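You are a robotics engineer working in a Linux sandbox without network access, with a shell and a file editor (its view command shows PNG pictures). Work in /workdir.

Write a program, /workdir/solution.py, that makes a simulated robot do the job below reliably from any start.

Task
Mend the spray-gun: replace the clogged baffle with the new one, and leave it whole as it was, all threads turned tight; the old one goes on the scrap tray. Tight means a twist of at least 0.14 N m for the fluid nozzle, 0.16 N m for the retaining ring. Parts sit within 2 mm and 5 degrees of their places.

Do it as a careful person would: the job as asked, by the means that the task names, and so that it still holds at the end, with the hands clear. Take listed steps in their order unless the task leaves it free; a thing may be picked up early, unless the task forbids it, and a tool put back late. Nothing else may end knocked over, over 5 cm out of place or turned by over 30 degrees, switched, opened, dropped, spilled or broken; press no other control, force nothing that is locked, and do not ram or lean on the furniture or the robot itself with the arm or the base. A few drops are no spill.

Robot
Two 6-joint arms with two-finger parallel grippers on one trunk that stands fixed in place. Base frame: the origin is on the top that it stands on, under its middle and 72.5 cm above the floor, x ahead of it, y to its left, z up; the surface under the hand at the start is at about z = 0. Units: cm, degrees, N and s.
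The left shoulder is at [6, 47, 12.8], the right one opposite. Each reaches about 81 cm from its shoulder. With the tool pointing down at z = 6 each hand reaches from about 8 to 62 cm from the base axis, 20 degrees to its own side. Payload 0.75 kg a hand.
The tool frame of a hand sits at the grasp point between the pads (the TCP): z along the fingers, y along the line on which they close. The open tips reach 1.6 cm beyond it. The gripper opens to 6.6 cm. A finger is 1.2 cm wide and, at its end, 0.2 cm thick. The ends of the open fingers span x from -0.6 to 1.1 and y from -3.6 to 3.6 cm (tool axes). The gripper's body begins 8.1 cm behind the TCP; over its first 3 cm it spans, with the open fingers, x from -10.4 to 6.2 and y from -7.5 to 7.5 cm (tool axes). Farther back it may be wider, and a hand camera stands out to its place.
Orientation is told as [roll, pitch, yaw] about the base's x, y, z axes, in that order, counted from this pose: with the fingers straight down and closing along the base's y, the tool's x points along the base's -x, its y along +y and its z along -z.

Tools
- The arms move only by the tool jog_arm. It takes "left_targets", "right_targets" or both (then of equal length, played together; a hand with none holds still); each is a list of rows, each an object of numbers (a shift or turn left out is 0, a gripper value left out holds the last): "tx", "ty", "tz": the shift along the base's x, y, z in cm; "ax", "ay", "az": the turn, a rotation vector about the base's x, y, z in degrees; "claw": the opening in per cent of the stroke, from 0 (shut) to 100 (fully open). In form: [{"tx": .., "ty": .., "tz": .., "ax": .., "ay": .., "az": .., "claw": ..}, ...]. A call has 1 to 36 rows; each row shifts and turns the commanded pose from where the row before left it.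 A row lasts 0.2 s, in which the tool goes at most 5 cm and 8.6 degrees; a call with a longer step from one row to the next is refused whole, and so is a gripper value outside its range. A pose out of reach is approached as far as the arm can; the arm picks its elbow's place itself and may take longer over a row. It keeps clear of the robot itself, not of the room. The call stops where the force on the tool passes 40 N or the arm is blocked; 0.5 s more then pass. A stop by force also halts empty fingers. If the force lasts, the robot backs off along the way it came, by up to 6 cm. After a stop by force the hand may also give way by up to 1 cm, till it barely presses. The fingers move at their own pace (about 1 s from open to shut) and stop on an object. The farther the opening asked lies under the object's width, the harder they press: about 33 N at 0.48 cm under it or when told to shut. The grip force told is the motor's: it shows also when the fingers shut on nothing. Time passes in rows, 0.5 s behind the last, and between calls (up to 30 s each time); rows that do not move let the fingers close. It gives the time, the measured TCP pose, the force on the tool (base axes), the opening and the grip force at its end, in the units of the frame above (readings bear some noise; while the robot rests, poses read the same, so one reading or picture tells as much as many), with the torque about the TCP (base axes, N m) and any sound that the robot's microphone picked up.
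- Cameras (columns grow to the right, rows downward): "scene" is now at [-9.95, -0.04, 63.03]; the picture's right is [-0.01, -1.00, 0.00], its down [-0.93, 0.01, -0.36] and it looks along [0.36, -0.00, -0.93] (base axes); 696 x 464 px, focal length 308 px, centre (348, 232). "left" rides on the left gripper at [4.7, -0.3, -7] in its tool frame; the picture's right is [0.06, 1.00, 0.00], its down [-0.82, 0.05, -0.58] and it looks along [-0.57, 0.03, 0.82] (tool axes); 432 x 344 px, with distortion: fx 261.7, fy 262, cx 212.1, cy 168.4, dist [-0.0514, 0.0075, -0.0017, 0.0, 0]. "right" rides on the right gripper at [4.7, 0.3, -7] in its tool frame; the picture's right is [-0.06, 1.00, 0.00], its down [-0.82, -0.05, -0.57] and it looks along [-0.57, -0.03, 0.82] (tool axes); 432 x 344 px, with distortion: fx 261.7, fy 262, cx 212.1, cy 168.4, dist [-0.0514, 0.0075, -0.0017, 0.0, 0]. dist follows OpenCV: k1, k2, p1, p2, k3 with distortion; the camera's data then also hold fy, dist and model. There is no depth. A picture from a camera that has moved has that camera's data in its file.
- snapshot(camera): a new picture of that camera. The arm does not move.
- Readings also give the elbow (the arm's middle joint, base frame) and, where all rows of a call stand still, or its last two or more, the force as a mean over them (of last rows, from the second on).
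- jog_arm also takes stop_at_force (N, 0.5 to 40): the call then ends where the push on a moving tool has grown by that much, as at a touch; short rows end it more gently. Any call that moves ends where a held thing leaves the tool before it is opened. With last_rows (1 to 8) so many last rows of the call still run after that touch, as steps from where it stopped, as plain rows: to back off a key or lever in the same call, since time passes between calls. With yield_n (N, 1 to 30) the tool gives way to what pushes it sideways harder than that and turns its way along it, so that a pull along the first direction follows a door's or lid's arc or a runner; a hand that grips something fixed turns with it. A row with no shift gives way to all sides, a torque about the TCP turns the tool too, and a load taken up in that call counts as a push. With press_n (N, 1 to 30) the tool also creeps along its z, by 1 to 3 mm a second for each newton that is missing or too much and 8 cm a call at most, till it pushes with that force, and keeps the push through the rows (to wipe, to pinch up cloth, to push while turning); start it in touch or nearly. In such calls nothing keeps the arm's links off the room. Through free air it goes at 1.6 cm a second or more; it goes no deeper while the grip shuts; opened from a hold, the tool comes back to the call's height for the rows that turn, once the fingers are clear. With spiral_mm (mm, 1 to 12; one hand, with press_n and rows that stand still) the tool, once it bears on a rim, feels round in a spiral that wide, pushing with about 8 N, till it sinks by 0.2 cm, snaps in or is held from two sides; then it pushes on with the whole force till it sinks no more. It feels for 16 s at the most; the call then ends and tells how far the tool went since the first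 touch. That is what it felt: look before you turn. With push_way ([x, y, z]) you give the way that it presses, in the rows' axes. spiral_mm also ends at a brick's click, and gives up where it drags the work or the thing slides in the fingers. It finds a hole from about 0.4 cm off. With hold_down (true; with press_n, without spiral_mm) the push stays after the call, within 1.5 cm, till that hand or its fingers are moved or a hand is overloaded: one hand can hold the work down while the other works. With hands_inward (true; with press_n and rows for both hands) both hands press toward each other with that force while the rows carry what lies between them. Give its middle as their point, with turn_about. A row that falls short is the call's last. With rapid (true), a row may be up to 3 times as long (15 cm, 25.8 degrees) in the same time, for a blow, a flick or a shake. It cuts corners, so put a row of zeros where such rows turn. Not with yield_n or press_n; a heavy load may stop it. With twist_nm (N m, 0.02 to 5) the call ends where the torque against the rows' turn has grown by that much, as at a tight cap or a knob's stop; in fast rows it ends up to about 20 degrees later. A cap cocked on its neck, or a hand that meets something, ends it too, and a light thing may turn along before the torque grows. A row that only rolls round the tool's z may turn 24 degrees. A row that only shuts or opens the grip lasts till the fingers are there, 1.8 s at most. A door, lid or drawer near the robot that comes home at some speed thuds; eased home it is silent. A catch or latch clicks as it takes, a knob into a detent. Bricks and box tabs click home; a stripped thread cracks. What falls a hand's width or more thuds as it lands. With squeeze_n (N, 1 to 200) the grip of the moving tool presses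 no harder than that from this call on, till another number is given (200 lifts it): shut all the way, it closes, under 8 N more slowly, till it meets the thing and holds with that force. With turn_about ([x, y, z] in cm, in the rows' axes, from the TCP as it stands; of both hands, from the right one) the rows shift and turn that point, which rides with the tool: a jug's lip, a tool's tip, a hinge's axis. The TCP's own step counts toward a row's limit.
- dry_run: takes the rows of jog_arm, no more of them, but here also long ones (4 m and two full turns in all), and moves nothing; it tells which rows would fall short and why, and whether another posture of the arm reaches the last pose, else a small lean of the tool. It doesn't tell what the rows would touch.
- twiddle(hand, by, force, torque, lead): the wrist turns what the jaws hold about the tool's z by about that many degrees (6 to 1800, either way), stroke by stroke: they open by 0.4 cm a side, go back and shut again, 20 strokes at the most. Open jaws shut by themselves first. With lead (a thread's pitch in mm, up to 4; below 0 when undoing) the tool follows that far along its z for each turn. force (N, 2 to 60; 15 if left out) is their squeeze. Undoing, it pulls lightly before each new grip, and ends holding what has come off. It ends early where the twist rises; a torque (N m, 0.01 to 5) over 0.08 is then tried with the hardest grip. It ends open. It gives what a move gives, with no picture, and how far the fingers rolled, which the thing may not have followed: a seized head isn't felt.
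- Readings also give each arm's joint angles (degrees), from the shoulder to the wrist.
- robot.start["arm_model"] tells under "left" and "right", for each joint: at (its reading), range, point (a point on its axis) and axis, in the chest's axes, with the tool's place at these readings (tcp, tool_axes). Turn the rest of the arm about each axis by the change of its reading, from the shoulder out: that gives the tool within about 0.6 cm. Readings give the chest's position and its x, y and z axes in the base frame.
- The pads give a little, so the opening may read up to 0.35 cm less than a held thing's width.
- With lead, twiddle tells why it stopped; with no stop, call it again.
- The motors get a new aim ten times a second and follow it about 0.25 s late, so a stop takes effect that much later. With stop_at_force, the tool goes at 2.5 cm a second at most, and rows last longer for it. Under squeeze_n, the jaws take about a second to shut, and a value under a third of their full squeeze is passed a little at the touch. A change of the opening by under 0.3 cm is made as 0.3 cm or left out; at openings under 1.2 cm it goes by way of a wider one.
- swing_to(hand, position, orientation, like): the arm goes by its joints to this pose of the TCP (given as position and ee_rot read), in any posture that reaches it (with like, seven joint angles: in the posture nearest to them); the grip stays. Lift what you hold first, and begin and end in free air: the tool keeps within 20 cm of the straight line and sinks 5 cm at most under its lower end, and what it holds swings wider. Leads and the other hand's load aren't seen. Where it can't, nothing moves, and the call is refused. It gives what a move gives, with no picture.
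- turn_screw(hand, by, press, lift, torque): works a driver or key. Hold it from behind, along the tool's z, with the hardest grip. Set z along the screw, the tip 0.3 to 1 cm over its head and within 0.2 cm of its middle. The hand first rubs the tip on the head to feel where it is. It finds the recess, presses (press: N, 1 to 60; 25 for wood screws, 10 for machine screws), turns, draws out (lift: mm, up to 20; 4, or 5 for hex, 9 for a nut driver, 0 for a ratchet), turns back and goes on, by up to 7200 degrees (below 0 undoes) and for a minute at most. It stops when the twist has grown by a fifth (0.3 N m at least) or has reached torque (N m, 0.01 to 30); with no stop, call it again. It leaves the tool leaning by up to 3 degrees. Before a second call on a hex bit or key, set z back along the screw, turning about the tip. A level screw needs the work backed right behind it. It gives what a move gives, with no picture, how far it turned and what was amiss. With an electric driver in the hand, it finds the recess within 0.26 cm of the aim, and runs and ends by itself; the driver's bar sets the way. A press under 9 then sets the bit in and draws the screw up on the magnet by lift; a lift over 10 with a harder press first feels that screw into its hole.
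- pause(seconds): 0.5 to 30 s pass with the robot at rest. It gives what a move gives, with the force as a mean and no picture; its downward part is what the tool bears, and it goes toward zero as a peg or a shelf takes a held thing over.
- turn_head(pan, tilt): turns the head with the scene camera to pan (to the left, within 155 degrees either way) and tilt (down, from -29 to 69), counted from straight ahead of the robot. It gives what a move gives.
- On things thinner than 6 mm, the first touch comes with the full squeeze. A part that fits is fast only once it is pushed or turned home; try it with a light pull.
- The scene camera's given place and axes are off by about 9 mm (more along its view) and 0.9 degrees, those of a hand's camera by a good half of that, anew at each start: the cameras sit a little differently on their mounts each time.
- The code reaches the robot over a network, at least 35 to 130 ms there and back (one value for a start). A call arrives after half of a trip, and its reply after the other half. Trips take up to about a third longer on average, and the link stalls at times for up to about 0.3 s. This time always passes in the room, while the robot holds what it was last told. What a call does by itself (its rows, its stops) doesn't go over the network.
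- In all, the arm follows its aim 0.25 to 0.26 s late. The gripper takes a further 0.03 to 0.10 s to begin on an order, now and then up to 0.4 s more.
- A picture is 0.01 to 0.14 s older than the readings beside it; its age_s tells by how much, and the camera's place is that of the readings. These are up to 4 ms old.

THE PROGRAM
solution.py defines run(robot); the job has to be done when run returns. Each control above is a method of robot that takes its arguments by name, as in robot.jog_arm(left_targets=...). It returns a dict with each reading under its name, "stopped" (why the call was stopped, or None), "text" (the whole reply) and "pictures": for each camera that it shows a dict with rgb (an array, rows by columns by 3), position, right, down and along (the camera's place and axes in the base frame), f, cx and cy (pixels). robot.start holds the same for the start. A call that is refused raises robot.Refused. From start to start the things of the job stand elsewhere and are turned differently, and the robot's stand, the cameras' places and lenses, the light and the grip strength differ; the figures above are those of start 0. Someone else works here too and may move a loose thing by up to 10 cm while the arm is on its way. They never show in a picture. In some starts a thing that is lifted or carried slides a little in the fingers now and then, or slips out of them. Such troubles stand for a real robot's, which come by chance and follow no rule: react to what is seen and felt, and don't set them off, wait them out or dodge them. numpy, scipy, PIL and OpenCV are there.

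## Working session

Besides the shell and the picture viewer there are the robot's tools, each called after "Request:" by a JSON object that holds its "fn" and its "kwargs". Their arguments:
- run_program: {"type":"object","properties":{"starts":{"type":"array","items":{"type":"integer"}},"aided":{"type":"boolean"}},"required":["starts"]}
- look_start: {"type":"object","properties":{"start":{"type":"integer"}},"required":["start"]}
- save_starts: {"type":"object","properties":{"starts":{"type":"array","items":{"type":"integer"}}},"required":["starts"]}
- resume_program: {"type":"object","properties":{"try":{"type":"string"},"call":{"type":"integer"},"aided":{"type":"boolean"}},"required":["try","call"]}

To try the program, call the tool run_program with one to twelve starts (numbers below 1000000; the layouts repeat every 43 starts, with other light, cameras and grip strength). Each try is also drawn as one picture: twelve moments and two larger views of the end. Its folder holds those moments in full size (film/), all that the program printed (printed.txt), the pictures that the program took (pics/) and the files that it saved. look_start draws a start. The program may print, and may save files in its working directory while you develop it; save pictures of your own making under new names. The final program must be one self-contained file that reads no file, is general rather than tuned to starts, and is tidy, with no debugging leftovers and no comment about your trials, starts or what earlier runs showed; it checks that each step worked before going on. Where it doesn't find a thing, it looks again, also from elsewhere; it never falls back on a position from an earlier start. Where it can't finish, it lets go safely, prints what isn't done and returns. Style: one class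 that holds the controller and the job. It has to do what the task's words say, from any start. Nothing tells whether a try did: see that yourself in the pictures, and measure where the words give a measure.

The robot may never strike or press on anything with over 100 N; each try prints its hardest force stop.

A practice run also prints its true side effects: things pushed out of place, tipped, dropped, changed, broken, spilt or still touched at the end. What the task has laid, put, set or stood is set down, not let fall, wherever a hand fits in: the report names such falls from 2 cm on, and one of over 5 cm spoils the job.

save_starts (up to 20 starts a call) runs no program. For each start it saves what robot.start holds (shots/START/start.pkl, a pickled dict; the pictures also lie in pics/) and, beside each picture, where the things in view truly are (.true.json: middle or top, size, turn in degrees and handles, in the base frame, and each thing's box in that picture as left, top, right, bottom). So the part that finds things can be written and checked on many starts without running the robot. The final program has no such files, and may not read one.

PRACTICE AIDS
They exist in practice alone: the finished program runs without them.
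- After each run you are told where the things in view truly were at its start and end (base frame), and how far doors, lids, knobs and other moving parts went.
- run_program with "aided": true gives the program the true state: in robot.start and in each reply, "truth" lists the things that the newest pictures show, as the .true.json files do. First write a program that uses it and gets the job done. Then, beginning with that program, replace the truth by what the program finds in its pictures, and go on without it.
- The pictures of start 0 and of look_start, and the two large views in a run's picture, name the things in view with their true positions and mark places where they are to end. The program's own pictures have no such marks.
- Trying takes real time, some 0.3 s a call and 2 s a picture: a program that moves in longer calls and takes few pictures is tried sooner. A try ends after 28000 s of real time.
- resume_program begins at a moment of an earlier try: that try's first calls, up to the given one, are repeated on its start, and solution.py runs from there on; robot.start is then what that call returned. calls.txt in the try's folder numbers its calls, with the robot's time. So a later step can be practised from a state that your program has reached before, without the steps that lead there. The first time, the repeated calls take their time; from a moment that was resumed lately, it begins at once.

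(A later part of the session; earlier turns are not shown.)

```bash
cd /workdir; sed -n 1,420p solution.py
```

```text
from contextlib import suppress
from types import SimpleNamespace as Record

import cv2
import numpy as np
from numpy.linalg import inv, norm, solve
from scipy.spatial.transform import Rotation

DOWN = np.diag([-1.0, 1.0, -1.0])
JOINTS = [0, 1, 3, 4, 5, 6]
STROKE = 6.6
TIP = 1.6

# For each joint, in degrees: how far friction and weight hold it back, and how widely it settles.
PLAY = np.array([0.12, 1.0, 0.2, 0.15, 0.25, 0.15])
SAG = np.array([0.1, 0.5, 0.3, 0.1, 0.2, 0.1])
SCATTER = np.array([0.06, 0.15, 0.1, 0.1, 0.1, 0.15])

# How far the tool's true pose strays from its calibration: from place to place, and from picture to picture.
SLACK = np.array([0.15, 0.15, 0.2, 0.5, 0.5, 0.5])
JITTER = np.array([0.02, 0.02, 0.02, 0.08, 0.08, 0.08])

# Pictures are balanced on the wooden top and split into lightness, redness and yellowness.
WOOD = np.float32([0.78, 0.64, 0.49])
OPPONENT = np.float32([[1 / 3, 2, 0], [1 / 3, -2, 2], [1 / 3, 0, -2]])

# How these three change on leaving a solid across its outline.
ANY = (0, 0, 0)
LIGHT = (-1, 0, 0)
DARK = (1, 0, 0)
GREY = (0.7, 0.5, 0.5)
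WHITE = (-0.6, 0.55, 0.6)
BRASS = (-0.3, -0.2, -0.93)
SHINY = (-0.7, 0, -0.7)
RED = (0, -1, 0)

# seat, entry: the height of a part's foot when it is home, and where it first meets the gun.
# grasp: the height of the TCP over that foot. colour: lightness, and redness and yellowness for each lightness.
# tilts: how it can come to rest after a fall. waist: where on its axis it is taken then.
PARTS = {
    "retaining ring": Record(width=4.75, height=3.9, seat=10.8, entry=15.0, grasp=2.5, colour=(0.48, 0.08, 0.03),
                             bore=2.05, tilts=(90, 180), waist=2.0, pitch=0.2, twist=0.38),
    "air cap": Record(width=3.06, height=3.0, seat=13.8, entry=15.3, grasp=2.7, colour=(0.65, 0.04, 0.04),
                      bore=1.25, tilts=(97, 180), waist=1.5, pitch=0),
    "fluid nozzle": Record(width=2.16, height=2.1, seat=13.8, entry=14.7, grasp=2.0, colour=(0.7, 0.33, 0.65),
                           bore=0.52, tilts=(90, 130), waist=0.55, pitch=0.13, twist=0.33),
    "seal ring": Record(width=3.1, height=0.8, seat=13.0, entry=14.7, grasp=1.9, colour=(0.67, 0.92, 0.46),
                        bore=0.52, tilts=(90,), waist=0.4, pitch=0),
    "clogged baffle": Record(width=3.4, height=1.2, seat=11.8, entry=14.7, grasp=2.0, colour=(0.48, -0.1, -0.3),
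                             bore=0.52, tilts=(90,), waist=0.6, pitch=0),
    "new baffle": Record(width=3.4, height=1.2, seat=11.8, entry=14.7, grasp=2.0, colour=(0.9, 0.05, 0.04),
                         bore=0.52, tilts=(90,), waist=0.6, pitch=0),
}
RING, CAP, NOZZLE, SEAL, OLD, NEW = PARTS
AHEAD = 55
TABLE = np.stack(np.meshgrid(np.arange(-15, AHEAD, 0.25), np.arange(-50, 55, 0.25), [0.0], indexing="ij"), -1)[:, :, 0]
OVERHEAD = 21.5
HEAD_POSES = (0, 69), (25, 62), (-25, 62), (0, 52)
LOOKOUTS = (18, 30, -90), (18, 16, -90), (30, 24, -135), (20, 20, 0), (22, 22, -180), (16, 12, 60)


class SprayGunJob:
    """Strips the gun, scraps its clogged baffle and builds it up again with the new one.

    Poses are 4 x 4 matrices in a frame whose origin lies on the table under the gun's axis.

    fitted: the parts on the gun, from the bottom up. undone: by how many turns the top one is unscrewed.
    loose: whether that one has still to be tightened. turns: the turns that each thread took to come off.
    lying: the places of the parts on the table. fallen: the tilts of those that may not stand upright.
    vacant: places where a part was looked for in vain. misses, false_starts: failures at the present step.
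    """

    def __init__(self, robot):
        self.robot, self.now = robot, robot.start
        self.random = np.random.default_rng(0)
        self.world = np.eye(4)
        self.gun_place, self.scene_error = np.eye(4), np.eye(4)
        self.fitted, self.lying, self.fallen, self.vacant = [OLD, SEAL, NOZZLE, CAP, RING], {}, {}, []
        self.tray, self.leaflet = None, None
        self.undone, self.turns, self.loose = 0, {}, False
        self.misses, self.false_starts = 0, 0
        self.left, self.right = self.new_arm("left"), self.new_arm("right")

    # geometry
    @staticmethod
    def rigid(x=(0, 0, 0), turn=(0, 0, 0)):
        T = np.eye(4)
        T[:3, :3] = cv2.Rodrigues(np.radians(np.array(turn, float)))[0]
        T[:3, 3] = x
        return T

    def step(self, x):
        return self.rigid(x[:3], x[3:])

    @staticmethod
    def unstep(T):
        return np.r_[T[:3, 3], Rotation.from_matrix(T[:3, :3]).as_rotvec(degrees=True)]

    @staticmethod
    def frame(R, x):
        U, _, V = np.linalg.svd(R)
        T = np.eye(4)
        T[:3, :3], T[:3, 3] = U @ V, x
        return T

    @staticmethod
    def apply(T, X):
        return X @ T[:3, :3].T + T[:3, 3]

    @staticmethod
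    def gap_between(A, B):
        """Shift and turn, in fixed axes, that lead from pose A to pose B."""
        turn = Rotation.from_matrix(B[:3, :3] @ A[:3, :3].T).as_rotvec(degrees=True)
        return np.r_[B[:3, 3] - A[:3, 3], turn]

    def moved(self, T, x):
        out = self.rigid(turn=x[3:]) @ T
        out[:3, 3] = T[:3, 3] + x[:3]
        return out

    def upright(self, x, yaw, lean=0):
        return self.rigid(x, (0, 0, yaw)) @ self.rigid(turn=(0, -lean, 0)) @ self.frame(DOWN, (0, 0, 0))

    # shapes
    @staticmethod
    def lathe(*circles, at=(0, 0), n=40):
        a = np.arange(n) * 2 * np.pi / n
        return np.vstack([np.c_[at[0] + r * np.cos(a), at[1] + r * np.sin(a), np.full(n, z)] for r, z in circles])

    @staticmethod
    def box(xs, ys, zs):
        return np.array([(x, y, z) for x in xs for y in ys for z in zs], float)

    @staticmethod
    def rod(a, b, r, n=20, phase=0):
        a, b = np.array(a, float), np.array(b, float)
        side = np.cross(b - a, (0, 0, 1)) / norm((b - a)[:2])
        t = np.arange(n) * 2 * np.pi / n + phase
        rim = r * (np.outer(np.cos(t), side) + np.outer(np.sin(t), np.cross(side, b - a) / norm(b - a)))
        return np.vstack([a + rim, b + rim])

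    def shape(self, name):
        """A part as convex solids, each with the look of its outline against the table."""
        lathe = self.lathe
        if name == RING:
            return [(lathe((2.32, 0), (2.41, 0.9), (2.41, 3.14), (2.2, 3.87)), GREY), (lathe((1.56, 3.9)), ANY)]
        if name == CAP:
            horns = [(self.box((-0.43, 0.43), (0.98 * s, 1.31 * s), (2, 3)), ANY) for s in (-1, 1)]
            return [(lathe((1.74, 0), (1.74, 0.38)), ANY), (lathe((1.55, 0.4), (1.55, 1.95)), ANY),
                    (lathe((0.5, 2.1)), ANY)] + horns
        if name == NOZZLE:
            return [(lathe((1.09, 0), (1.09, 1.03)), BRASS), (lathe((1.12, 1.03)), SHINY),
                    (lathe((0.605, 1.29), (0.12, 2.12)), ANY), (lathe((0.12, 2.12), n=12), DARK)]
        if name == SEAL:
            return [(lathe((1.56, 0), (1.56, 0.77)), RED), (lathe((0.53, 0.73)), ANY)]
        if name == OLD:
            return [(lathe((1.7, 0), (1.7, 1.19)), GREY), (lathe((0.55, 1.15)), ANY)]
        holes = [(lathe((0.16, 1.2), at=at, n=12), DARK) for at in lathe((1.2, 0), n=8)]
        return [(lathe((1.71, 0), (1.71, 1.2)), WHITE), (lathe((1.71, 1.2)), LIGHT), (lathe((0.52, 1.2)), DARK)] + holes

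    def resting(self, name, tilt):
        """A part's pose as it rests at this tilt, with its waist over the origin and its top toward x."""
        T = self.rigid(turn=(0, tilt, 0)) @ self.rigid((0, 0, -PARTS[name].waist))
        T[2, 3] -= min(self.apply(T, X)[:, 2].min() for X, _ in self.shape(name))
        return T

    def gun(self):
        """The gun with the parts that are on it. What has been put back loosely only hides what is behind it."""
        lathe, box, rod, on = self.lathe, self.box, self.rod, self.fitted
        solids = [(box((-5.03, 5.03), (-13.56, 4.51), (0, 0.63)), GREY)]
        solids += [(lathe((0.525, 0.82), at=(x, y), n=12), LIGHT) for x in (-3.84, 3.84) for y in (3.21, -12.31)]
        solids += [(box((-3, 3), (-9.9, -4), (0.8, 7)), None), (box((-3.8, 3.8), (-7.6, -6.2), (1, 2.6)), None),
                   (rod((0, -13.17, 3.16), (0, -15.38, 2.73), 0.77), BRASS),
                   (rod((0, -1.6, 6.5), (0, -12.8, 3.9), 1.7, 4, np.pi / 4), None),
                   (rod((-1.7, 0, 5.9), (-3, 0, 5.9), 0.76), BRASS), (lathe((1.1, 1.4), (1.65, 3.5), (1.65, 9)), None),
                   (rod((0, 3.61, 6.83), (0, 4.57, 6.24), 0.97, 6), BRASS),
                   (rod((0, 1.5, 8.44), (0, 3.5, 6.88), 0.757), LIGHT), (lathe((2.05, 9.6), (2.05, 10.7)), None)]
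        if RING in on:
            solids += [(lathe((2.25, 10.8), (2.27, 13.9), (2.15, 14.75)), DARK)]
        else:
            top = 13.8 if SEAL in on else 13.0 if on else 11.8
            solids += [(lathe((2.055, 10.73), (1.89, 11.8)), LIGHT)]
            solids += [(lathe((1.71, 11.8), (1.71, 13)), ANY if OLD in on else None)] * bool(on)
            solids += [(lathe((1.56, 13), (1.56, 13.8)), RED if OLD in on else None)] * (SEAL in on)
            if NOZZLE in on:
                solids += [(lathe((1.08, 13.8), (1.08, 14.9)), ANY), (lathe((0.6, 15.1), (0.1, 15.9)), None)]
            else:
                solids += [(lathe((0.495, top), (0.495, 14.7)), (-0.3, 0.8, -0.5) if SEAL in on else BRASS)]
            solids += [(lathe((1.78, 13.8), (1.78, 14.2)), None)] * (CAP in on)
        if CAP in on:
            solids += [(lathe((1.53, 14.6), (1.53, 15.9)), None), (lathe((1.534, 15.9)), LIGHT),
                       (lathe((0.48, 15.97)), DARK)]
            solids += [(box((-0.43, 0.43), (0.9 * s, 1.35 * s), (15.9, 16.8)), None) for s in (-1, 1)]
        return solids

    def placed(self, T, solids):
        return [(self.apply(T, X), edge) for X, edge in solids]

    @staticmethod
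    def fingers(gap, whole=True):
        tip = [(-0.05, 0, TIP), (0.93, 0, TIP), (0.93, 0.19, TIP), (1.55, 1.49, -1.4), (-1.47, 0.4, -2.4)]
        root = [(-2.9, 0.8, -6.4), (2.3, 4, -2.5), (2.3, 0.8, -5), (-2.6, 4, -5)]
        X = np.array(tip + root * whole) + (0, gap / 2, 0)
        return [X, X * (1, -1, 1)]

    # arms
    def new_arm(self, name):
        model, chest = self.now["arm_model"][name], np.array(self.now["chest position"])
        axes = np.array(model["axis"])[JOINTS]
        arm = Record(name=name, at=np.array(model["at"])[JOINTS], points=np.array(model["point"])[JOINTS] + chest,
                     axes=axes / norm(axes, axis=1)[:, None], limits=np.array(model["range"])[JOINTS],
                     tcp=self.frame(np.array(model["tool_axes"]).T, model["tcp"] + chest),
                     lag=np.r_[np.zeros(12), PLAY], side=np.ones(6), held=None, hold=np.eye(4),
                     hand=1 if name == "left" else -1,
                     lag_cov=np.diag(np.r_[[0.5] * 3, [0.1] * 3, SAG, 0.15 * PLAY] ** 2),
                     seen_at=np.zeros(3), centred=False, cal=np.zeros(18),
                     cov=np.diag(np.r_[1, 1, 1, 2.5, 2.5, 3.5, 1.5, 1.5, 0.2, 0.3, 0.3, 2, SLACK] ** 2))
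        _, pitch, yaw = 5 * np.round(np.array(self.now[name + "_ee_rot"]) / 5)
        arm.command = self.upright(self.now[name + "_position"], yaw, -pitch)
        arm.given_mount = inv(self.reading(arm)) @ self.camera_pose(self.now["pictures"][name])
        arm.mount = arm.given_mount
        return arm

    def reading(self, arm):
        turn = Rotation.from_euler("xyz", self.now[arm.name + "_ee_rot"], degrees=True).as_matrix()
        return self.frame(turn @ DOWN, self.now[arm.name + "_position"])

    def opening(self, arm):
        return self.now[arm.name + "_finger_gap"]

    def forward(self, arm, q):
        T, axes, points = np.eye(4), [], []
        for axis, point, angle in zip(arm.axes, arm.points, q - arm.at):
            axes.append(T[:3, :3] @ axis)
            points.append(self.apply(T, point))
            turn = self.rigid(turn=axis * angle)
            turn[:3, 3] = point - turn[:3, :3] @ point
            T = T @ turn
        T, axes = T @ arm.tcp, np.array(axes)
        return T, np.r_[np.radians(np.cross(axes, T[:3, 3] - points)).T, axes.T], points

    def inverse(self, arm, T, q):
        for _ in range(40):
            now, J, _ = self.forward(arm, q)
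            error = self.gap_between(now, T)
            if norm(error) < 1e-3:
                return q
            change = solve(J.T @ J + 1e-5 * np.eye(6), J.T @ error)
            q = q + change / max(1, np.abs(change).max() / 20)
        return None

    def joints(self, arm, T=None):
        q = np.array(self.now[arm.name + "_joint angles"])[JOINTS]
        return self.inverse(arm, self.reading(arm) if T is None else T, q)

    def tool(self, arm, q=None, cal=None):
        """True pose of the tool in the gun's frame."""
        q, cal = self.joints(arm) if q is None else q, arm.cal if cal is None else cal
        return self.moved(self.step(cal[6:12]) @ self.world @ self.forward(arm, q + cal[:6])[0], cal[12:])

    def joints_for(self, arm, poses):
        """Joint angles that lead from where the arm is through these true poses, or None."""
        path, to_base = [self.joints(arm) + arm.cal[:6]], inv(self.step(arm.cal[6:12]) @ self.world)
        for T in poses:
            path.append(self.inverse(arm, to_base @ self.moved(T, -arm.cal[12:]), path[-1]))
            if path[-1] is None:
                return None
        path = np.array(path[1:]) - arm.cal[:6]
        spare = np.minimum(path - arm.limits[:, 0], arm.limits[:, 1] - path)
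        return path if spare.min() > 1 and spare[:, 2].min() > 16 else None

    def call(self, name, **arguments):
        reply = getattr(self.robot, name)(**arguments)
        if "left_position" in reply:
            self.now = reply
        return reply

    def forget_lag(self, arm):
        arm.command, arm.lag[:6] = self.reading(arm), 0
        arm.lag_cov[:6], arm.lag_cov[:, :6] = 0, 0
        arm.lag_cov[:6, :6] = np.eye(6) * 0.3 ** 2

    def send(self, arm, poses, gap=None, **options):
        rows = []
        for T in poses:
            d = self.gap_between(arm.command, T)
            n = int(max(1, np.ceil(norm(d[:3]) / 4.9), np.ceil(norm(d[3:]) / 8.5)))
            rows += [dict(zip(("tx", "ty", "tz", "ax", "ay", "az"), (d / n).tolist())) for _ in range(n)]
            arm.command = T
        if gap is not None:
            rows[0]["claw"] = float(np.clip(100 * gap / STROKE, 0, 100))
        for i in range(0, len(rows), 36):
            reply = self.call("jog_arm", **{arm.name + "_targets": rows[i:i + 36]}, **options)
            if reply["stopped"] or "out of reach" in reply["text"]:
                self.forget_lag(arm)
                return reply["stopped"] or "it can't get there"
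        return None

    def lag_terms(self, arm, q, side):
        """How the joints' lag depends on: a shift and a turn of the command, their sag, and their friction."""
        T, J, _ = self.forward(arm, q)
        back = inv(J)
        return np.c_[back[:, :3], back[:, 3:] @ T[:3, :3], np.eye(6), np.diag(side)]

    def drive(self, arm, path, gap=None, free=True, slack=False, **options):
        """Runs through joint angles, leading each joint by its lag, which free moves teach."""
        start = turned_at = self.joints(arm)
        idle = np.abs(np.array(path) - start).max(axis=0) < 0.03
        effort = np.where(idle, 0.5, 1) * (1, not slack, not slack, 1, 1, 1)
        before, poses = self.reading(arm), []
        for q in path:
            going = np.abs(q - turned_at) >= 0.03
            arm.side, turned_at = np.where(going, np.sign(q - turned_at), arm.side), np.where(going, q, turned_at)
            H = self.lag_terms(arm, q, arm.side * effort)
            poses.append(self.forward(arm, q + H @ arm.lag)[0])
        stopped = self.send(arm, poses, gap, **options)
        d = self.gap_between(before, self.reading(arm))
        far = min(1, norm(d[:3]) / 30 + norm(d[3:]) / 300)
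        arm.lag_cov += np.diag(np.repeat([0.03 ** 2 + 0.3 ** 2 * far, 1e-4, 1e-4 + 0.2 ** 2 * far, 0], (3, 3, 6, 6)))
        if stopped and not options.keys() & {"stop_at_force", "twist_nm"}:
            raise RuntimeError("the arm was stopped: %s" % stopped)
        if free and not stopped:
            now = self.joints(arm)
            stuck = (effort < 1) | ((np.abs(now - start) < 0.06) & (arm.side * (q - now) < 0))
            noise = np.diag((0.14 + 2 * PLAY * stuck) ** 2)
            gain = arm.lag_cov @ H.T @ inv(H @ arm.lag_cov @ H.T + noise)
            arm.lag = arm.lag + gain @ (q - now)
            arm.lag_cov -= gain @ H @ arm.lag_cov
        return stopped

    def follow(self, arm, poses, gap=None, **options):
        path = self.joints_for(arm, poses)
        if path is None:
            raise RuntimeError("a place is out of reach")
        return self.drive(arm, path, gap, **options)

    @staticmethod
    def yaw_of(T, middle=0):
        return (np.degrees(np.arctan2(-T[0, 1], T[1, 1])) - middle + 180) % 360 - 180 + middle

    def route(self, arm, goals, pace=3.0):
        """Straight lines from the tool through the goals, easing into each; the wrist turns within its range."""
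        poses = [self.tool(arm)]
        for B in goals:
            A = poses[-1]
            swing = self.yaw_of(B, -65 * arm.hand) - self.yaw_of(A, -65 * arm.hand)
            d = self.gap_between(self.moved(A, np.r_[0, 0, 0, 0, 0, swing]), B)
            d[3:] = self.rigid(turn=(0, 0, -swing))[:3, :3] @ d[3:]
            n = int(max(1, np.ceil(norm(d[:3]) / pace), np.ceil(np.hypot(norm(d[3:]), swing) / 7)))
            share = np.linspace(0, 1, n + 1 + (n > 2))[1:]
            for s in 0.6 * share + 0.4 * np.sin(share * np.pi / 2):
                poses.append(self.moved(self.moved(A, d * s), np.r_[0, 0, 0, 0, 0, swing * s]))
        return poses[1:]

    def go(self, arm, *goals, pace=3.0, gap=None, **options):
        return self.follow(arm, self.route(arm, goals, pace), gap, **options)

    def trim(self, arm, goal, across=0.04, height=0.08, tilt=0.5):
        """Settles at a pose with the joints that serve best; each one that is moved brings its own scatter."""
        scale = np.array([across, across, height, tilt, tilt, 1.2])
        for _ in range(12):
            q = self.joints(arm)
            miss = self.gap_between(self.tool(arm, q), goal) / scale
            if np.abs(miss).max() < 1:
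                return True
            J = np.kron(np.eye(2), self.world[:3, :3]) @ self.forward(arm, q)[1] / scale[:, None]
            options = []
            for used in np.array(list(np.ndindex(*[2] * 6))[1:], bool):
                change = np.zeros(6)
                change[used] = np.linalg.lstsq(J[:, used], miss, rcond=None)[0]
                scatter = SCATTER * used * np.where(change * arm.side < 0, 1.3, 1)
                options.append((norm(miss - J @ change) ** 2 + 0.6 * norm(J * scatter) ** 2, change))
            self.drive(arm, [q + min(options, key=lambda o: o[0])[1]])
        return False

    def grip(self, arm, gap, **options):
        self.send(arm, [arm.command], gap, **options)
        return self.opening(arm)

    # seeing
    def camera_pose(self, picture):
        return self.frame(np.array([picture[k] for k in ("right", "down", "along")]).T, picture["position"])

    @staticmethod
    def balanced(rgb):
        pixels = rgb[::3, ::3].reshape(-1, 3).astype(np.float32)
        red, green, blue = pixels.T
        warm = pixels[(red > 1.12 * blue) & (red < 1.6 * green) & (green > 60)]
        image = np.sqrt(rgb * (WOOD / np.median(warm if len(warm) > 200 else pixels + 1, axis=0))) @ OPPONENT
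        return np.dstack([cv2.GaussianBlur(image[..., i], (0, 0), blur) for i, blur in enumerate((0.6, 0.9, 0.9))])

    def view(self, picture):
        rgb = picture["rgb"]
        return Record(rgb=rgb, image=self.balanced(rgb),
                      focal=np.array([picture["f"], picture.get("fy", picture["f"])]),
                      centre=np.array([picture["cx"], picture["cy"]]), dist=picture.get("dist", np.zeros(5)),
                      given=self.camera_pose(picture), size=np.array(rgb.shape[1::-1]),
                      blocked=np.zeros(rgb.shape[:2], np.uint8))

    def look(self, arm):
        view = self.view(self.call("snapshot", camera=arm.name)["pictures"][arm.name])
        view.q = self.joints(arm)
        view.pose = self.tool(arm, view.q) @ arm.mount
        self.block(view, [self.apply(inv(arm.mount), X) for X in self.fingers(self.opening(arm))])
        return view

    @staticmethod
    def project(view, X):
        p = X[..., :2] / np.maximum(X[..., 2:], 0.3)
        x, y = p[..., 0], p[..., 1]
        k1, k2, p1, p2, k3 = view.dist
        r = np.minimum(x * x + y * y, 2)
        gain = 1 + r * (k1 + r * (k2 + r * k3))
        bent = np.stack([x * gain + 2 * p1 * x * y + p2 * (r + 2 * x * x),
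                         y * gain + 2 * p2 * x * y + p1 * (r + 2 * y * y)], -1)
        return bent * view.focal + view.centre

    def cover(self, view, mask, X, margin=4):
        """Paints a convex solid, given in the camera's frame, and tells the corners of its outline."""
        uv = np.clip(self.project(view, X), -20000, 20000).astype(np.float32)
```

```bash
cd /workdir; sed -n 420,860p solution.py
```

```text
        uv = np.clip(self.project(view, X), -20000, 20000).astype(np.float32)
        rim = cv2.convexHull(uv, returnPoints=False).ravel()
        polygon = np.round(uv[rim]).astype(np.int32)
        cv2.fillConvexPoly(mask, polygon, 1)
        cv2.polylines(mask, [polygon], True, 1, margin)
        return np.r_[rim, rim[0]], uv

    def block(self, view, solids, margin=5):
        """Marks what convex solids hide, as far as they are in front of the camera."""
        for X in solids:
            front, back = X[X[:, 2] > 1.5][:, None], X[X[:, 2] <= 1.5]
            cut = front + (back - front) * (front[..., 2:] - 1.5) / (front[..., 2:] - back[:, 2:])
            if len(front):
                self.cover(view, view.blocked, np.hstack([front, cut]).reshape(-1, 3), margin)

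    def outline(self, view, solids, pose, spacing=4.0, blocked=True):
        """Visible points on the rims of convex solids, which are listed from back to front."""
        covered = view.blocked * np.uint8(blocked)
        found = [np.zeros((0, 9))]
        for X, edge in solids[::-1]:
            hidden = covered.copy()
            rim, uv = self.cover(view, covered, self.apply(pose, X))
            along = np.r_[0, np.cumsum(norm(np.diff(uv[rim], axis=0), axis=1) + 1e-6)]
            if along[-1] < 10:
                covered = hidden
            elif edge is not None:
                n = max(8, int(along[-1] / spacing))
                s = (np.arange(n) + 0.5) * along[-1] / n
                k = np.searchsorted(along, s) - 1
                A, B = X[rim[k]], X[rim[k + 1]]
                P = A + (B - A) * ((s - along[k]) / (along[k + 1] - along[k]))[:, None]
                at = np.round(self.project(view, self.apply(pose, P))).astype(int)
                keep = np.all((at > 3) & (at < view.size - 4), axis=1)
                keep[keep] = hidden[at[keep, 1], at[keep, 0]] == 0
                found.append(np.c_[P, (B - A) / norm(B - A, axis=1)[:, None], np.tile(edge, (n, 1))][keep])
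        return np.vstack(found)

    def normals(self, view, marks, pose):
        X = self.apply(pose, marks[:, :3])
        uv = self.project(view, X)
        tangent = self.project(view, X + 0.01 * marks[:, 3:6] @ pose[:3, :3].T) - uv
        tangent /= norm(tangent, axis=1)[:, None] + 1e-12
        return X, uv, tangent, tangent[:, ::-1] * (1, -1)

    def edges(self, view, marks, pose, reach):
        """For each outline point: its normal in the picture, the way to the best edge, and that edge's strength."""
        X, uv, tangent, normal = self.normals(view, marks, pose)
        s = np.arange(-reach - 1, reach + 1.01, 0.5)
        rays = uv[:, None] + s[:, None] * normal[:, None]
        profile = sum(cv2.remap(view.image, (rays + o * tangent[:, None]).astype(np.float32), None, cv2.INTER_LINEAR,
                                borderMode=cv2.BORDER_REPLICATE) for o in (-1, 0, 1)) / 3
        slope, colour = profile[:, 2:] - profile[:, :-2], marks[:, None, 6:].astype(np.float32)
        e = np.where(colour.any(axis=2), (slope * colour).sum(axis=2), norm(slope, axis=2))
        before, here, after, s = e[:, :-2], e[:, 1:-1], e[:, 2:], s[2:-2]
        merit = (here > before) * (here >= after) * np.minimum(here, 0.08 + 0.3 * here) * np.exp(-(s / reach) ** 2)
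        best = np.arange(len(X)), merit.argmax(axis=1)
        a, b, c = before[best], here[best], after[best]
        strength = b * (merit[best] > 0)
        offset = s[best[1]] + np.clip(0.25 * (a - c) / np.minimum(a - 2 * b + c, -1e-9), -0.25, 0.25)
        return X, normal, offset, strength

    def align(self, view, marks, pose, x, prior, reaches):
        for reach in reaches:
            T = pose @ self.step(x)
            X, normal, offset, strength = self.edges(view, marks, T, reach)
            g = np.c_[normal, -(normal * X[:, :2]).sum(axis=1) / X[:, 2]] * (view.focal[0] / X[:, 2:]) @ pose[:3, :3]
            J = np.c_[g, np.radians(np.cross((X - T[:3, 3]) @ pose[:3, :3], g))]
            trust, change = np.clip(strength / 0.04 - 0.2, 0, 1), np.zeros(6)
            for _ in range(4):
                w = trust / (1 + ((offset - J @ change) / max(0.5, reach / 4)) ** 2)
                information = J.T @ (w[:, None] * J)
                change = solve(information + prior, J.T @ (w * offset) - prior @ x)
            x = x + change
        hits = trust * np.exp(-(offset - J @ change) ** 2)
        return x, hits.sum() / max(len(hits), 20), information

    def guesses(self, view, solids, pose, cov, count):
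        """Draws many corrections of a pose and keeps those that lay most of the outline on edges."""
        marks = self.outline(view, solids, pose, 7, blocked=False)
        if len(marks) < 8:
            return []
        _, uv, _, normal = self.normals(view, marks, pose)
        flow = np.array([self.normals(view, marks, pose @ self.step(0.01 * e))[1] - uv for e in np.eye(6)]) / 0.01
        draws = 1.3 * self.random.normal(size=(250, 200, 6)) @ np.linalg.cholesky(cov).T
        slopes = np.array([cv2.Sobel(view.image, -1, *way, scale=1 / 8) for way in ((1, 0), (0, 1))])
        slopes[:, view.blocked > 0] = 0
        total = np.zeros(draws.shape[:2])
        for i, colour in enumerate(marks[:, 6:].astype(np.float32)):
            at = (uv[i] + draws @ flow[:, i]).astype(np.float32)
            low = np.clip(at.min(axis=(0, 1)) - 3, 0, view.size - 8).astype(int)
            high = np.clip(at.max(axis=(0, 1)) + 4, low + 8, view.size).astype(int)
            slope = np.tensordot(normal[i].astype(np.float32), slopes[:, low[1]:high[1], low[0]:high[0]], 1)
            strength = slope @ colour if colour.any() else norm(slope, axis=2)
            strength = cv2.dilate(np.clip(strength / 0.05 - 0.25, 0, 1), np.ones((4, 4)))
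            total += cv2.remap(strength, at - np.float32(low), None, cv2.INTER_LINEAR)
        best = draws.reshape(-1, 6)[np.argsort(-total.ravel())[:400]]
        shifts, kept = np.tensordot(best, flow, 1), []
        while len(best) and len(kept) < count:
            kept.append(best[0])
            apart = norm(shifts - shifts[0], axis=2).mean(axis=1) > 2.5
            best, shifts = best[apart], shifts[apart]
        return kept

    def fit(self, view, solids, pose, cov, count=5):
        """Refines a pose in the camera's frame; gives the correction, the share of edges met and the information."""
        prior, results = inv(cov), [(np.zeros(6), 0, np.zeros((6, 6)))]
        for x in [np.zeros(6)] + self.guesses(view, solids, pose, cov, count):
            for spacing, reaches in ((6, (3, 3) if x.any() else (6, 4)), (3, (3, 2, 2, 2))):
                marks = self.outline(view, solids, pose @ self.step(x), spacing)
                if len(marks) < 8:
                    break
                x, score, information = self.align(view, marks, pose, x, prior, reaches)
            else:
                results.append((x, score, information))
        return max(results, key=lambda r: r[1] - 0.003 * r[0] @ prior @ r[0])


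    def calibrate_mount(self, arm):
        """Finds how the camera sits on the hand from the fingertips in its picture."""
        view = self.look(arm)
        view.blocked[:] = 0
        tips = self.fingers(self.opening(arm), False)
        ends = [(np.vstack([X[3:] + (0, 0, 0.5), X[3:] - (0, 0, 1)]), None) for X in tips]
        x, score, _ = self.fit(view, [(X, DARK) for X in tips] + ends, inv(arm.given_mount), np.eye(6) * 0.5 ** 2, 10)
        if score > 0.8:
            arm.mount = inv(self.step(x)) @ arm.given_mount
        return score > 0.8

    def sight(self, arm, view, least=0.4):
        """Finds the gun in a hand's picture and improves that arm's calibration by it."""
        def pose_at(cal):
            return inv(self.tool(arm, view.q, cal) @ arm.mount) @ self.gun_place

        here = self.tool(arm, view.q)[:3, 3]
        keep = np.r_[np.ones(12), np.full(6, np.exp(-(norm(here - arm.seen_at) / 25) ** 1.5))]
        arm.cal, arm.seen_at = arm.cal * keep, here
        arm.cov = arm.cov * np.outer(keep, keep) + np.diag((1 - keep ** 2) * np.r_[np.zeros(12), SLACK ** 2])
        pose = pose_at(arm.cal)
        H = np.array([self.unstep(inv(pose) @ pose_at(arm.cal + 0.01 * e)) / 0.01 for e in np.eye(18)]).T
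        cov = H @ arm.cov @ H.T + H[:, 12:] @ np.diag(JITTER ** 2) @ H[:, 12:].T
        x, score, information = self.fit(view, self.gun(), pose, cov, 12 if np.trace(cov[:3, :3]) > 1 else 3)
        if score < least:
            return False
        gain = arm.cov @ H.T @ inv(cov)
        arm.cal = arm.cal + gain @ x
        arm.cov = arm.cov - gain @ (cov - inv(inv(cov) + information / 2)) @ gain.T
        view.pose = self.tool(arm, view.q) @ arm.mount
        return True

    def measure(self, view, solids, place, spread, count=5):
        """The pose of a thing that is known to about this spread along and about its own axes, and how well it fits."""
        x, score, _ = self.fit(view, solids, inv(view.pose) @ place, np.diag(np.square(spread, dtype=float)), count)
        return place @ self.step(x), score

    def check_hold(self, arm):
        """Takes a picture and measures in it how the held part sits between the fingers."""
        view, solids = self.look(arm), self.shape(arm.held)
        self.check_grip(arm)
        axes = np.kron(np.eye(2), arm.hold[:3, :3])
        pose, results = inv(arm.mount) @ arm.hold, []
        for doubt, spread in ((0, (0.15, 0.04, 0.12, 0.5, 0.8, 8)), (0.08, (0.4, 0.08, 0.4, 1, 7, 12))):
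            x, score, _ = self.fit(view, solids, pose, axes.T @ np.diag(np.square(spread)) @ axes, 3)
            results.append((score - doubt, x))
        score, x = max(results, key=lambda r: r[0])
        if score > 0.4:
            arm.hold = arm.hold @ self.step(x)
        self.block(view, [X for X, _ in self.placed(inv(arm.mount) @ arm.hold, solids)], 7)
        return view

    def holds(self, arm):
        return -0.45 < self.opening(arm) - PARTS[arm.held].width < 0.05

    def check_grip(self, arm):
        if not self.holds(arm):
            raise RuntimeError("the %s isn't between the fingers" % arm.held)

    # the table
    def plan(self, view, z):
        """The picture's colours as seen from above on the level z; zero where it doesn't show that level."""
        X = self.apply(inv(view.pose) @ self.world, TABLE + (0, 0, z))
        at = self.project(view, X).astype(np.float32)
        image = cv2.remap(view.image, at, None, cv2.INTER_LINEAR)
        image[..., 0] = np.maximum(image[..., 0], 0.4)
        image[..., 1:] /= image[..., :1] + 0.02
        return image * (cv2.remap(1 - view.blocked, at, None, cv2.INTER_NEAREST) * (X[..., 2] > 1))[..., None]

    def patches(self, mask, least):
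        """The points of each patch of a plan that covers so many square centimetres, the largest first."""
        count, labels, sizes, _ = cv2.connectedComponentsWithStats(mask.astype(np.uint8))
        order = sorted(range(1, count), key=lambda i: -sizes[i, 4])
        return [self.apply(self.world, TABLE[labels == i]) for i in order if sizes[i, 4] > 16 * least]

    def scene(self):
        view = self.view(self.call("snapshot", camera="scene")["pictures"]["scene"])
        view.pose = self.world @ view.given @ self.scene_error
        for arm in (self.left, self.right):
            T, _, points = self.forward(arm, self.joints(arm))
            cube = self.box(*[(-4, 4)] * 3)
            links = [np.vstack([points[i] + cube, points[j] + cube]) for i, j in ((0, 2), (2, 4))]
            links += [self.apply(T, X) for X in self.fingers(STROKE) + [self.box((-7, 7), (-8, 8), (-7, -21))]]
            self.block(view, [self.apply(inv(view.given), X) for X in links])
        return view

    def find_gun(self, view):
        """Puts the origin of all places under the gun's axis. Its handle is the purple thing."""
        top, found = self.plan(view, 7), []
        for X in self.patches((top[..., 1] > 0.15) & (top[..., 1] < 0.6) & (top[..., 2] < -0.15), 5)[:4]:
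            along = np.linalg.svd(X - X.mean(axis=0), full_matrices=False)[2][0]
            for way in (along, -along):
                guess = self.rigid(X.mean(axis=0) + 7 * way, (0, 0, np.degrees(np.arctan2(-way[0], way[1]))))
                found.append(self.measure(view, self.gun(), guess, (1, 1.5, 0.7, 0.7, 0.7, 5), 8))
        place, score = max(found, key=lambda f: f[1], default=(None, 0))
        if score < 0.65:
            return False
        eye, foot = view.pose[:3, 3], place[:3, 3]
        self.world = self.rigid(-(eye + (foot - eye) * eye[2] / (eye[2] - foot[2])))
        self.gun_place = self.rigid(turn=(0, 0, self.yaw_of(place)))
        view.pose = self.gun_place @ inv(place) @ view.pose
        self.scene_error = inv(self.world @ view.given) @ view.pose
        return True

    def find_leaflet(self, view):
        """Its foot is the straight front edge of the large pale patch."""
        top = self.plan(view, 0)
        pale = (top[..., 0] > 0.68) & (top[..., 1] + top[..., 2] < 0.27)
        for X in self.patches(cv2.morphologyEx(pale.astype(np.uint8), cv2.MORPH_OPEN, np.ones((3, 3))), 150)[:1]:
            options = []
            for yaw in range(-50, 51):
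                Y = self.apply(self.rigid(turn=(0, 0, -yaw)), X)
                front = np.sort(Y[:, 0])[30]
                foot = Y[np.abs(Y[:, 0] - front - 0.4) < 0.6, 1]
                options.append((len(foot), yaw, front, np.percentile(foot, (1, 99)).mean()))
            _, yaw, front, middle = max(options)
            self.leaflet = self.rigid(turn=(0, 0, yaw)) @ self.rigid((front, middle, 0))

    def find_tray(self, view):
        top, guesses = self.plan(view, 1.5), [] if self.tray is None else [self.tray]
        solids = [(np.vstack([self.box((-6.5, 6.5), (-5, 5), (2.8,)), self.box((-6.2, 6.2), (-4.7, 4.7), (0,))]), RED)]
        for X in self.patches((top[..., 1] > 0.6) & (top[..., 2] < 0.3), 25)[:1]:
            centre, _, yaw = cv2.minAreaRect(X[:, :2].astype(np.float32))
            guesses += [self.rigid((*centre, 0), (0, 0, yaw + turn)) for turn in (0, 90)]
        found = [self.measure(view, solids, guess, (1.5, 1.5, 0.2, 0.5, 0.5, 6)) for guess in guesses]
        place, score = max(found, key=lambda f: f[1], default=(None, 0))
        if score > 0.6:
            self.tray = self.rigid((*place[:2, 3], 0), (0, 0, self.yaw_of(place)))
        return score > 0.6

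    def hide_fixtures(self, view):
        solids = [X for X, _ in self.placed(self.gun_place, self.gun()[5:])]
        solids += [self.apply(self.world, self.lathe((4.8, 0), (4.8, 4), (3, 10), n=12))]
        solids += [self.apply(self.world, self.lathe((10, 0), (10, 3), (7, 12), at=arm.points[0], n=12))
                   for arm in (self.left, self.right)]
        if self.leaflet is not None:
            solids.append(self.apply(self.leaflet, np.array([(z / 2, y, z) for y in (-21, 21) for z in (0, 26.5)])))
        self.block(view, [self.apply(inv(view.pose), X) for X in solids], 2)

    def shows(self, view, name, place):
        """Whether nothing hides a part at this place from a camera."""
        X = self.apply(inv(view.pose) @ place, self.shape(name)[0][0])
        at = np.round(self.project(view, X)).astype(int)
        return np.all((at > 0) & (at < view.size)) and not view.blocked[at[:, 1], at[:, 0]].any()

    def locate(self, view, name):
        """A part's place and tilt, or None. Its last place and patches of its colour are tried against its shape."""
        part, X, found = PARTS[name], self.apply(self.world, TABLE), []
        last = self.lying.get(name)

        def near(place, radius):
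            return norm((X - place[:3, 3])[..., :2], axis=2) < radius

        def judge(guess, tilt, credit):
            own, solids = self.resting(name, tilt), self.shape(name)[:3 if name == CAP and tilt else None]
            eye = (inv(guess @ own) @ view.pose)[:3, 3] - (0, 0, part.waist)
            if eye[2] < 0:
                solids = solids[::-1] + [(self.lathe((part.bore, 0)), DARK)]
            if tilt and abs(eye[2]) < 0.25 * norm(eye):
                solids = [solid for solid in solids if np.ptp(solid[0][:, 2])]
            place, score = self.measure(view, self.placed(own, solids), guess, (0.5, 0.5, 0.25, 0.6, 0.6, 10), 4)
            if score + credit > 0.42:
                found.append((score + credit + 0.5 * inside[near(place, 0.3)].max(initial=0), place, tilt))

        top = self.plan(view, min(part.height, 0.4 * part.height + 0.6))
        leeway = 0.25 if name in self.fallen else 0.16, 0.1, 0.13
        like = np.exp(-0.5 * np.square((top - part.colour) / leeway).sum(axis=2))
        for other in self.lying.keys() - {name}:
            like[near(self.lying[other], PARTS[other].width / 2 + 0.3)] = 0
        like[np.all(np.abs(self.apply(inv(self.gun_place), X) + (0, 4.5, 0)) < (5.3, 9.3, 1), axis=2)] = 0
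        size = int(part.width * 3)
        inside = cv2.blur(like, (size, size))
        stands_out = inside - cv2.blur(like, (3 * size, 3 * size))
        for place in self.vacant:
            stands_out[near(place, 2)] = 0
        turns = {CAP: (0, 45, -45, 90), NEW: (0, 22)}.get(name, (0,))
        ways = [(0, turn + (0 if last is None else self.yaw_of(last))) for turn in turns]
        if name in self.fallen:
            ways += [(tilt, yaw) for tilt in part.tilts for yaw in range(0, 360 if tilt < 180 else 1, 30)]
        if last is not None:
            stands_out *= near(last, 13)
            for turn in (0,) if name in self.fallen else turns:
                credit = 0.03 + 0.04 * self.false_starts if name in self.fallen else 0.07 if turn else 0.1
                judge(last @ self.rigid(turn=(0, 0, turn)), self.fallen.get(name, 0), credit)
        for tried in range(5):
            peak = np.unravel_index(stands_out.argmax(), like.shape)
            sure = max([f[0] for f in found], default=0) > 0.9 and (tried or name not in self.fallen)
            if sure or stands_out[peak] < 0.1:
                break
            stands_out[near(self.rigid(X[peak]), part.width)] = 0
            doubt = last is not None and norm(X[peak] - last[:3, 3]) > 2 and not self.shows(view, name, last)
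            for tilt, yaw in ways:
                judge(self.rigid(X[peak], (0, 0, yaw)), tilt, -0.2 * doubt)
        score, place, tilt = max(found, key=lambda f: f[0], default=(0, None, 0))
        return (self.rigid(place[:3, 3], (0, 0, self.yaw_of(place))), tilt) if score > 0.65 else None

    def missing(self):
        return [name for name in PARTS if name not in [*self.fitted, *self.lying, self.left.held, self.right.held]]

    def survey(self):
        """Looks from the head where the loose things are now. Their turn and tilt are left to a closer look."""
        view = self.scene()
        self.hide_fixtures(view)
        self.find_tray(view)
        for name in [name for name in self.lying if not self.fallen.get(name)] + self.missing():
            found = self.locate(view, name)
            if found and (name not in self.lying or norm((found[0] - self.lying[name])[:2, 3]) > 1.5):
                yaw = self.yaw_of(self.lying.get(name, found[0]))
                self.lying[name] = self.rigid((*found[0][:2, 3], 0), (0, 0, yaw))

    def look_round(self, found):
        """Surveys the table with the head turned this way and that until something is found."""
        for pan, tilt in HEAD_POSES:
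            self.call("turn_head", pan=pan, tilt=tilt)
            self.survey()
            if found():
                break
        self.call("turn_head", pan=HEAD_POSES[0][0], tilt=HEAD_POSES[0][1])
        return found()

    def search(self, name):
        """Looks for a part from the head with the arms out of the way, then from the hands."""
        for arm in (self.left, self.right):
            self.retire(arm)
        self.look_round(lambda: name in self.lying)
        for arm in (self.left, self.right):
            for x, y, yaw in LOOKOUTS:
                lookout = self.world @ self.upright((x, y * arm.hand, 27), yaw * arm.hand)
                poses = name not in self.lying and self.way_to(arm, lookout, 20)
                if poses:
                    self.follow(arm, poses)
                    self.spot(arm, name)
            self.retire(arm)
        if name not in self.lying:
            self.fallen[name], self.vacant = 0, []
            raise RuntimeError("the %s wasn't found" % name)

    def lose_track(self, name):
        self.vacant.append(self.lying.pop(name))
        self.misses, self.false_starts = self.misses + 1, 0
        if name in self.fallen:
            self.fallen[name] = 0

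    # room to move
    def hand_points(self, gap):
        X, share = self.fingers(gap)[0], np.linspace(0, 1, 4)[:, None, None]
        finger = (X[[0, 1, 2, 3, 3, 4, 4]] * share + X[[4, 3, 3, 6, 7, 5, 8]] * (1 - share)).reshape(-1, 3)
        rail = self.box((-3.5, 0, 3.5), np.linspace(-7.5, 7.5, 7), (-8.1, -13))
        body = self.box((-10.4, -8, -5.5), (-3.2, 0, 3.2), (-8.1, -13))
        camera = self.box((3.5, 6.5), (-2.2, 0, 2.2), (-6.2, -10))
        wrist = self.box((-3.5, 3.5), (-3.5, 3.5), (-17, -21))
        return np.vstack([finger, finger * (1, -1, 1), rail, body, camera, wrist])

    def room(self, X, but=None):
        """For each set of points, about how far it keeps from all that stands on the table."""
        def post(foot, radius, top):
            return np.maximum(norm(X[..., :2] - foot[:2], axis=-1) - radius, X[..., 2] - top)

        def block(place, low, high):
            Y = self.apply(inv(place), X)
            return np.maximum(low - Y, Y - high).max(axis=-1)

        trunk = self.world[:3, 3]
        mast = norm((X + np.maximum(0, X[..., 2:] - 10) * (0.33, 0, 0) - trunk)[..., :2], axis=-1) - 2.2
        gaps = [trunk[0] + AHEAD - X[..., 0], mast, post(trunk, 3, 10), post(trunk, 4.7, 4)]
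        gaps += [post(np.zeros(3), 2.4, 17), block(self.gun_place, (-3.1, 0, 5), (1.2, 5.1, 9)),
                 block(self.gun_place, (-3.8, -15.5, 0), (3.8, 0, 8.8)),
                 block(self.gun_place, (-5, -13.6, -9), (5, 4.5, 0.7))]
        gaps += [post(trunk + arm.points[0], *size) for arm in (self.left, self.right) for size in ((11, 4), (9, 18))]
        gaps += [post(place[:3, 3], PARTS[name].width / 2, PARTS[name].height)
                 for name, place in self.lying.items() if name != but]
        if self.tray is not None:
            hollow = block(self.tray, (-5.8, -4.3, -9), (5.8, 4.3, 9))
            gaps.append(np.maximum(block(self.tray, (-6.5, -5, -9), (6.5, 5, 2.8)), -hollow))
        if self.leaflet is not None:
            gaps.append(block(self.leaflet @ self.rigid(turn=(0, 25, 0)), (0, -22, -30), (30, 22, 30)))
        return np.min(gaps, axis=0).min(axis=-1)

    def raised(self, T, by=0.0, least=-99.0):
        return self.moved(T, np.r_[0, 0, max(by, least - T[2, 3]), 0, 0, 0])

    def backed(self, T, by):
        return T @ self.rigid((0, 0, -by))

    def way_to(self, arm, goal, detours=200):
        """A way to a pose that keeps clear of things and is within reach: the lowest plain one, or else a detour."""
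        X, here = self.hand_points(max(self.opening(arm), 5)), self.tool(arm)
        if arm.held:
            X = np.vstack([X, self.apply(arm.hold, self.shape(arm.held)[0][0][::4])])
        ways = [(first, [], last) for first in (0, 10, OVERHEAD) for last in (0, 10, OVERHEAD)] + [(27, [], 27)]
        yaws = sorted(self.yaw_of(T, -65 * arm.hand) for T in (here, goal))
        for _ in range(detours):
            first, last, z, yaw = self.random.uniform((5, 5, 12, yaws[0] - 30), (25, 25, 29, yaws[1] + 30))
            via = self.random.normal((here + goal)[:2, 3] / 2 + (0, 6 * arm.hand), 9)
            ways.append((first, [self.upright((*via, z), yaw)], last))
        best, least = None, -np.inf
        for tried, (first, via, last) in enumerate(ways):
            poses = self.route(arm, [self.raised(here, least=first), *via, self.raised(goal, least=last), goal])
            room = self.room(np.array([self.apply(T, X) for T in [here] + poses]))
            wanted = min(3, room[0], room[-1]) - 0.3
            if room.min() > max(least, min(1, wanted - 0.6)) and self.joints_for(arm, poses) is not None:
                best, least = poses, room.min()
            if least > wanted - tried / 50:
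                break
        return best

    def travel(self, arm, goal, gap=None):
        poses = self.way_to(arm, goal)
        if poses is None:
            raise RuntimeError("there is no clear way")
        self.follow(arm, poses, gap)

    def retire(self, arm):
        rest = self.world @ self.upright((25, 44 * arm.hand, 30), 0)
        if norm((rest - self.tool(arm))[:3, 3]) > 8:
            self.travel(arm, rest)

    def grasp(self, name, foot, yaw, lean=0):
        """The tool's pose with the part in the middle of the pads and the fingertips just over its foot."""
        sin, cos = np.sin(np.radians(lean)), np.cos(np.radians(lean))
        ahead = (0.22 + max(sin / 2, 0)) * cos - 1.2 * sin
        height = PARTS[name].grasp + TIP * (cos - 1) + max(1.1 * sin, -0.6 * sin)
        return self.rigid(foot, (0, 0, yaw)) @ self.upright((ahead, 0, height), 0, lean)
```

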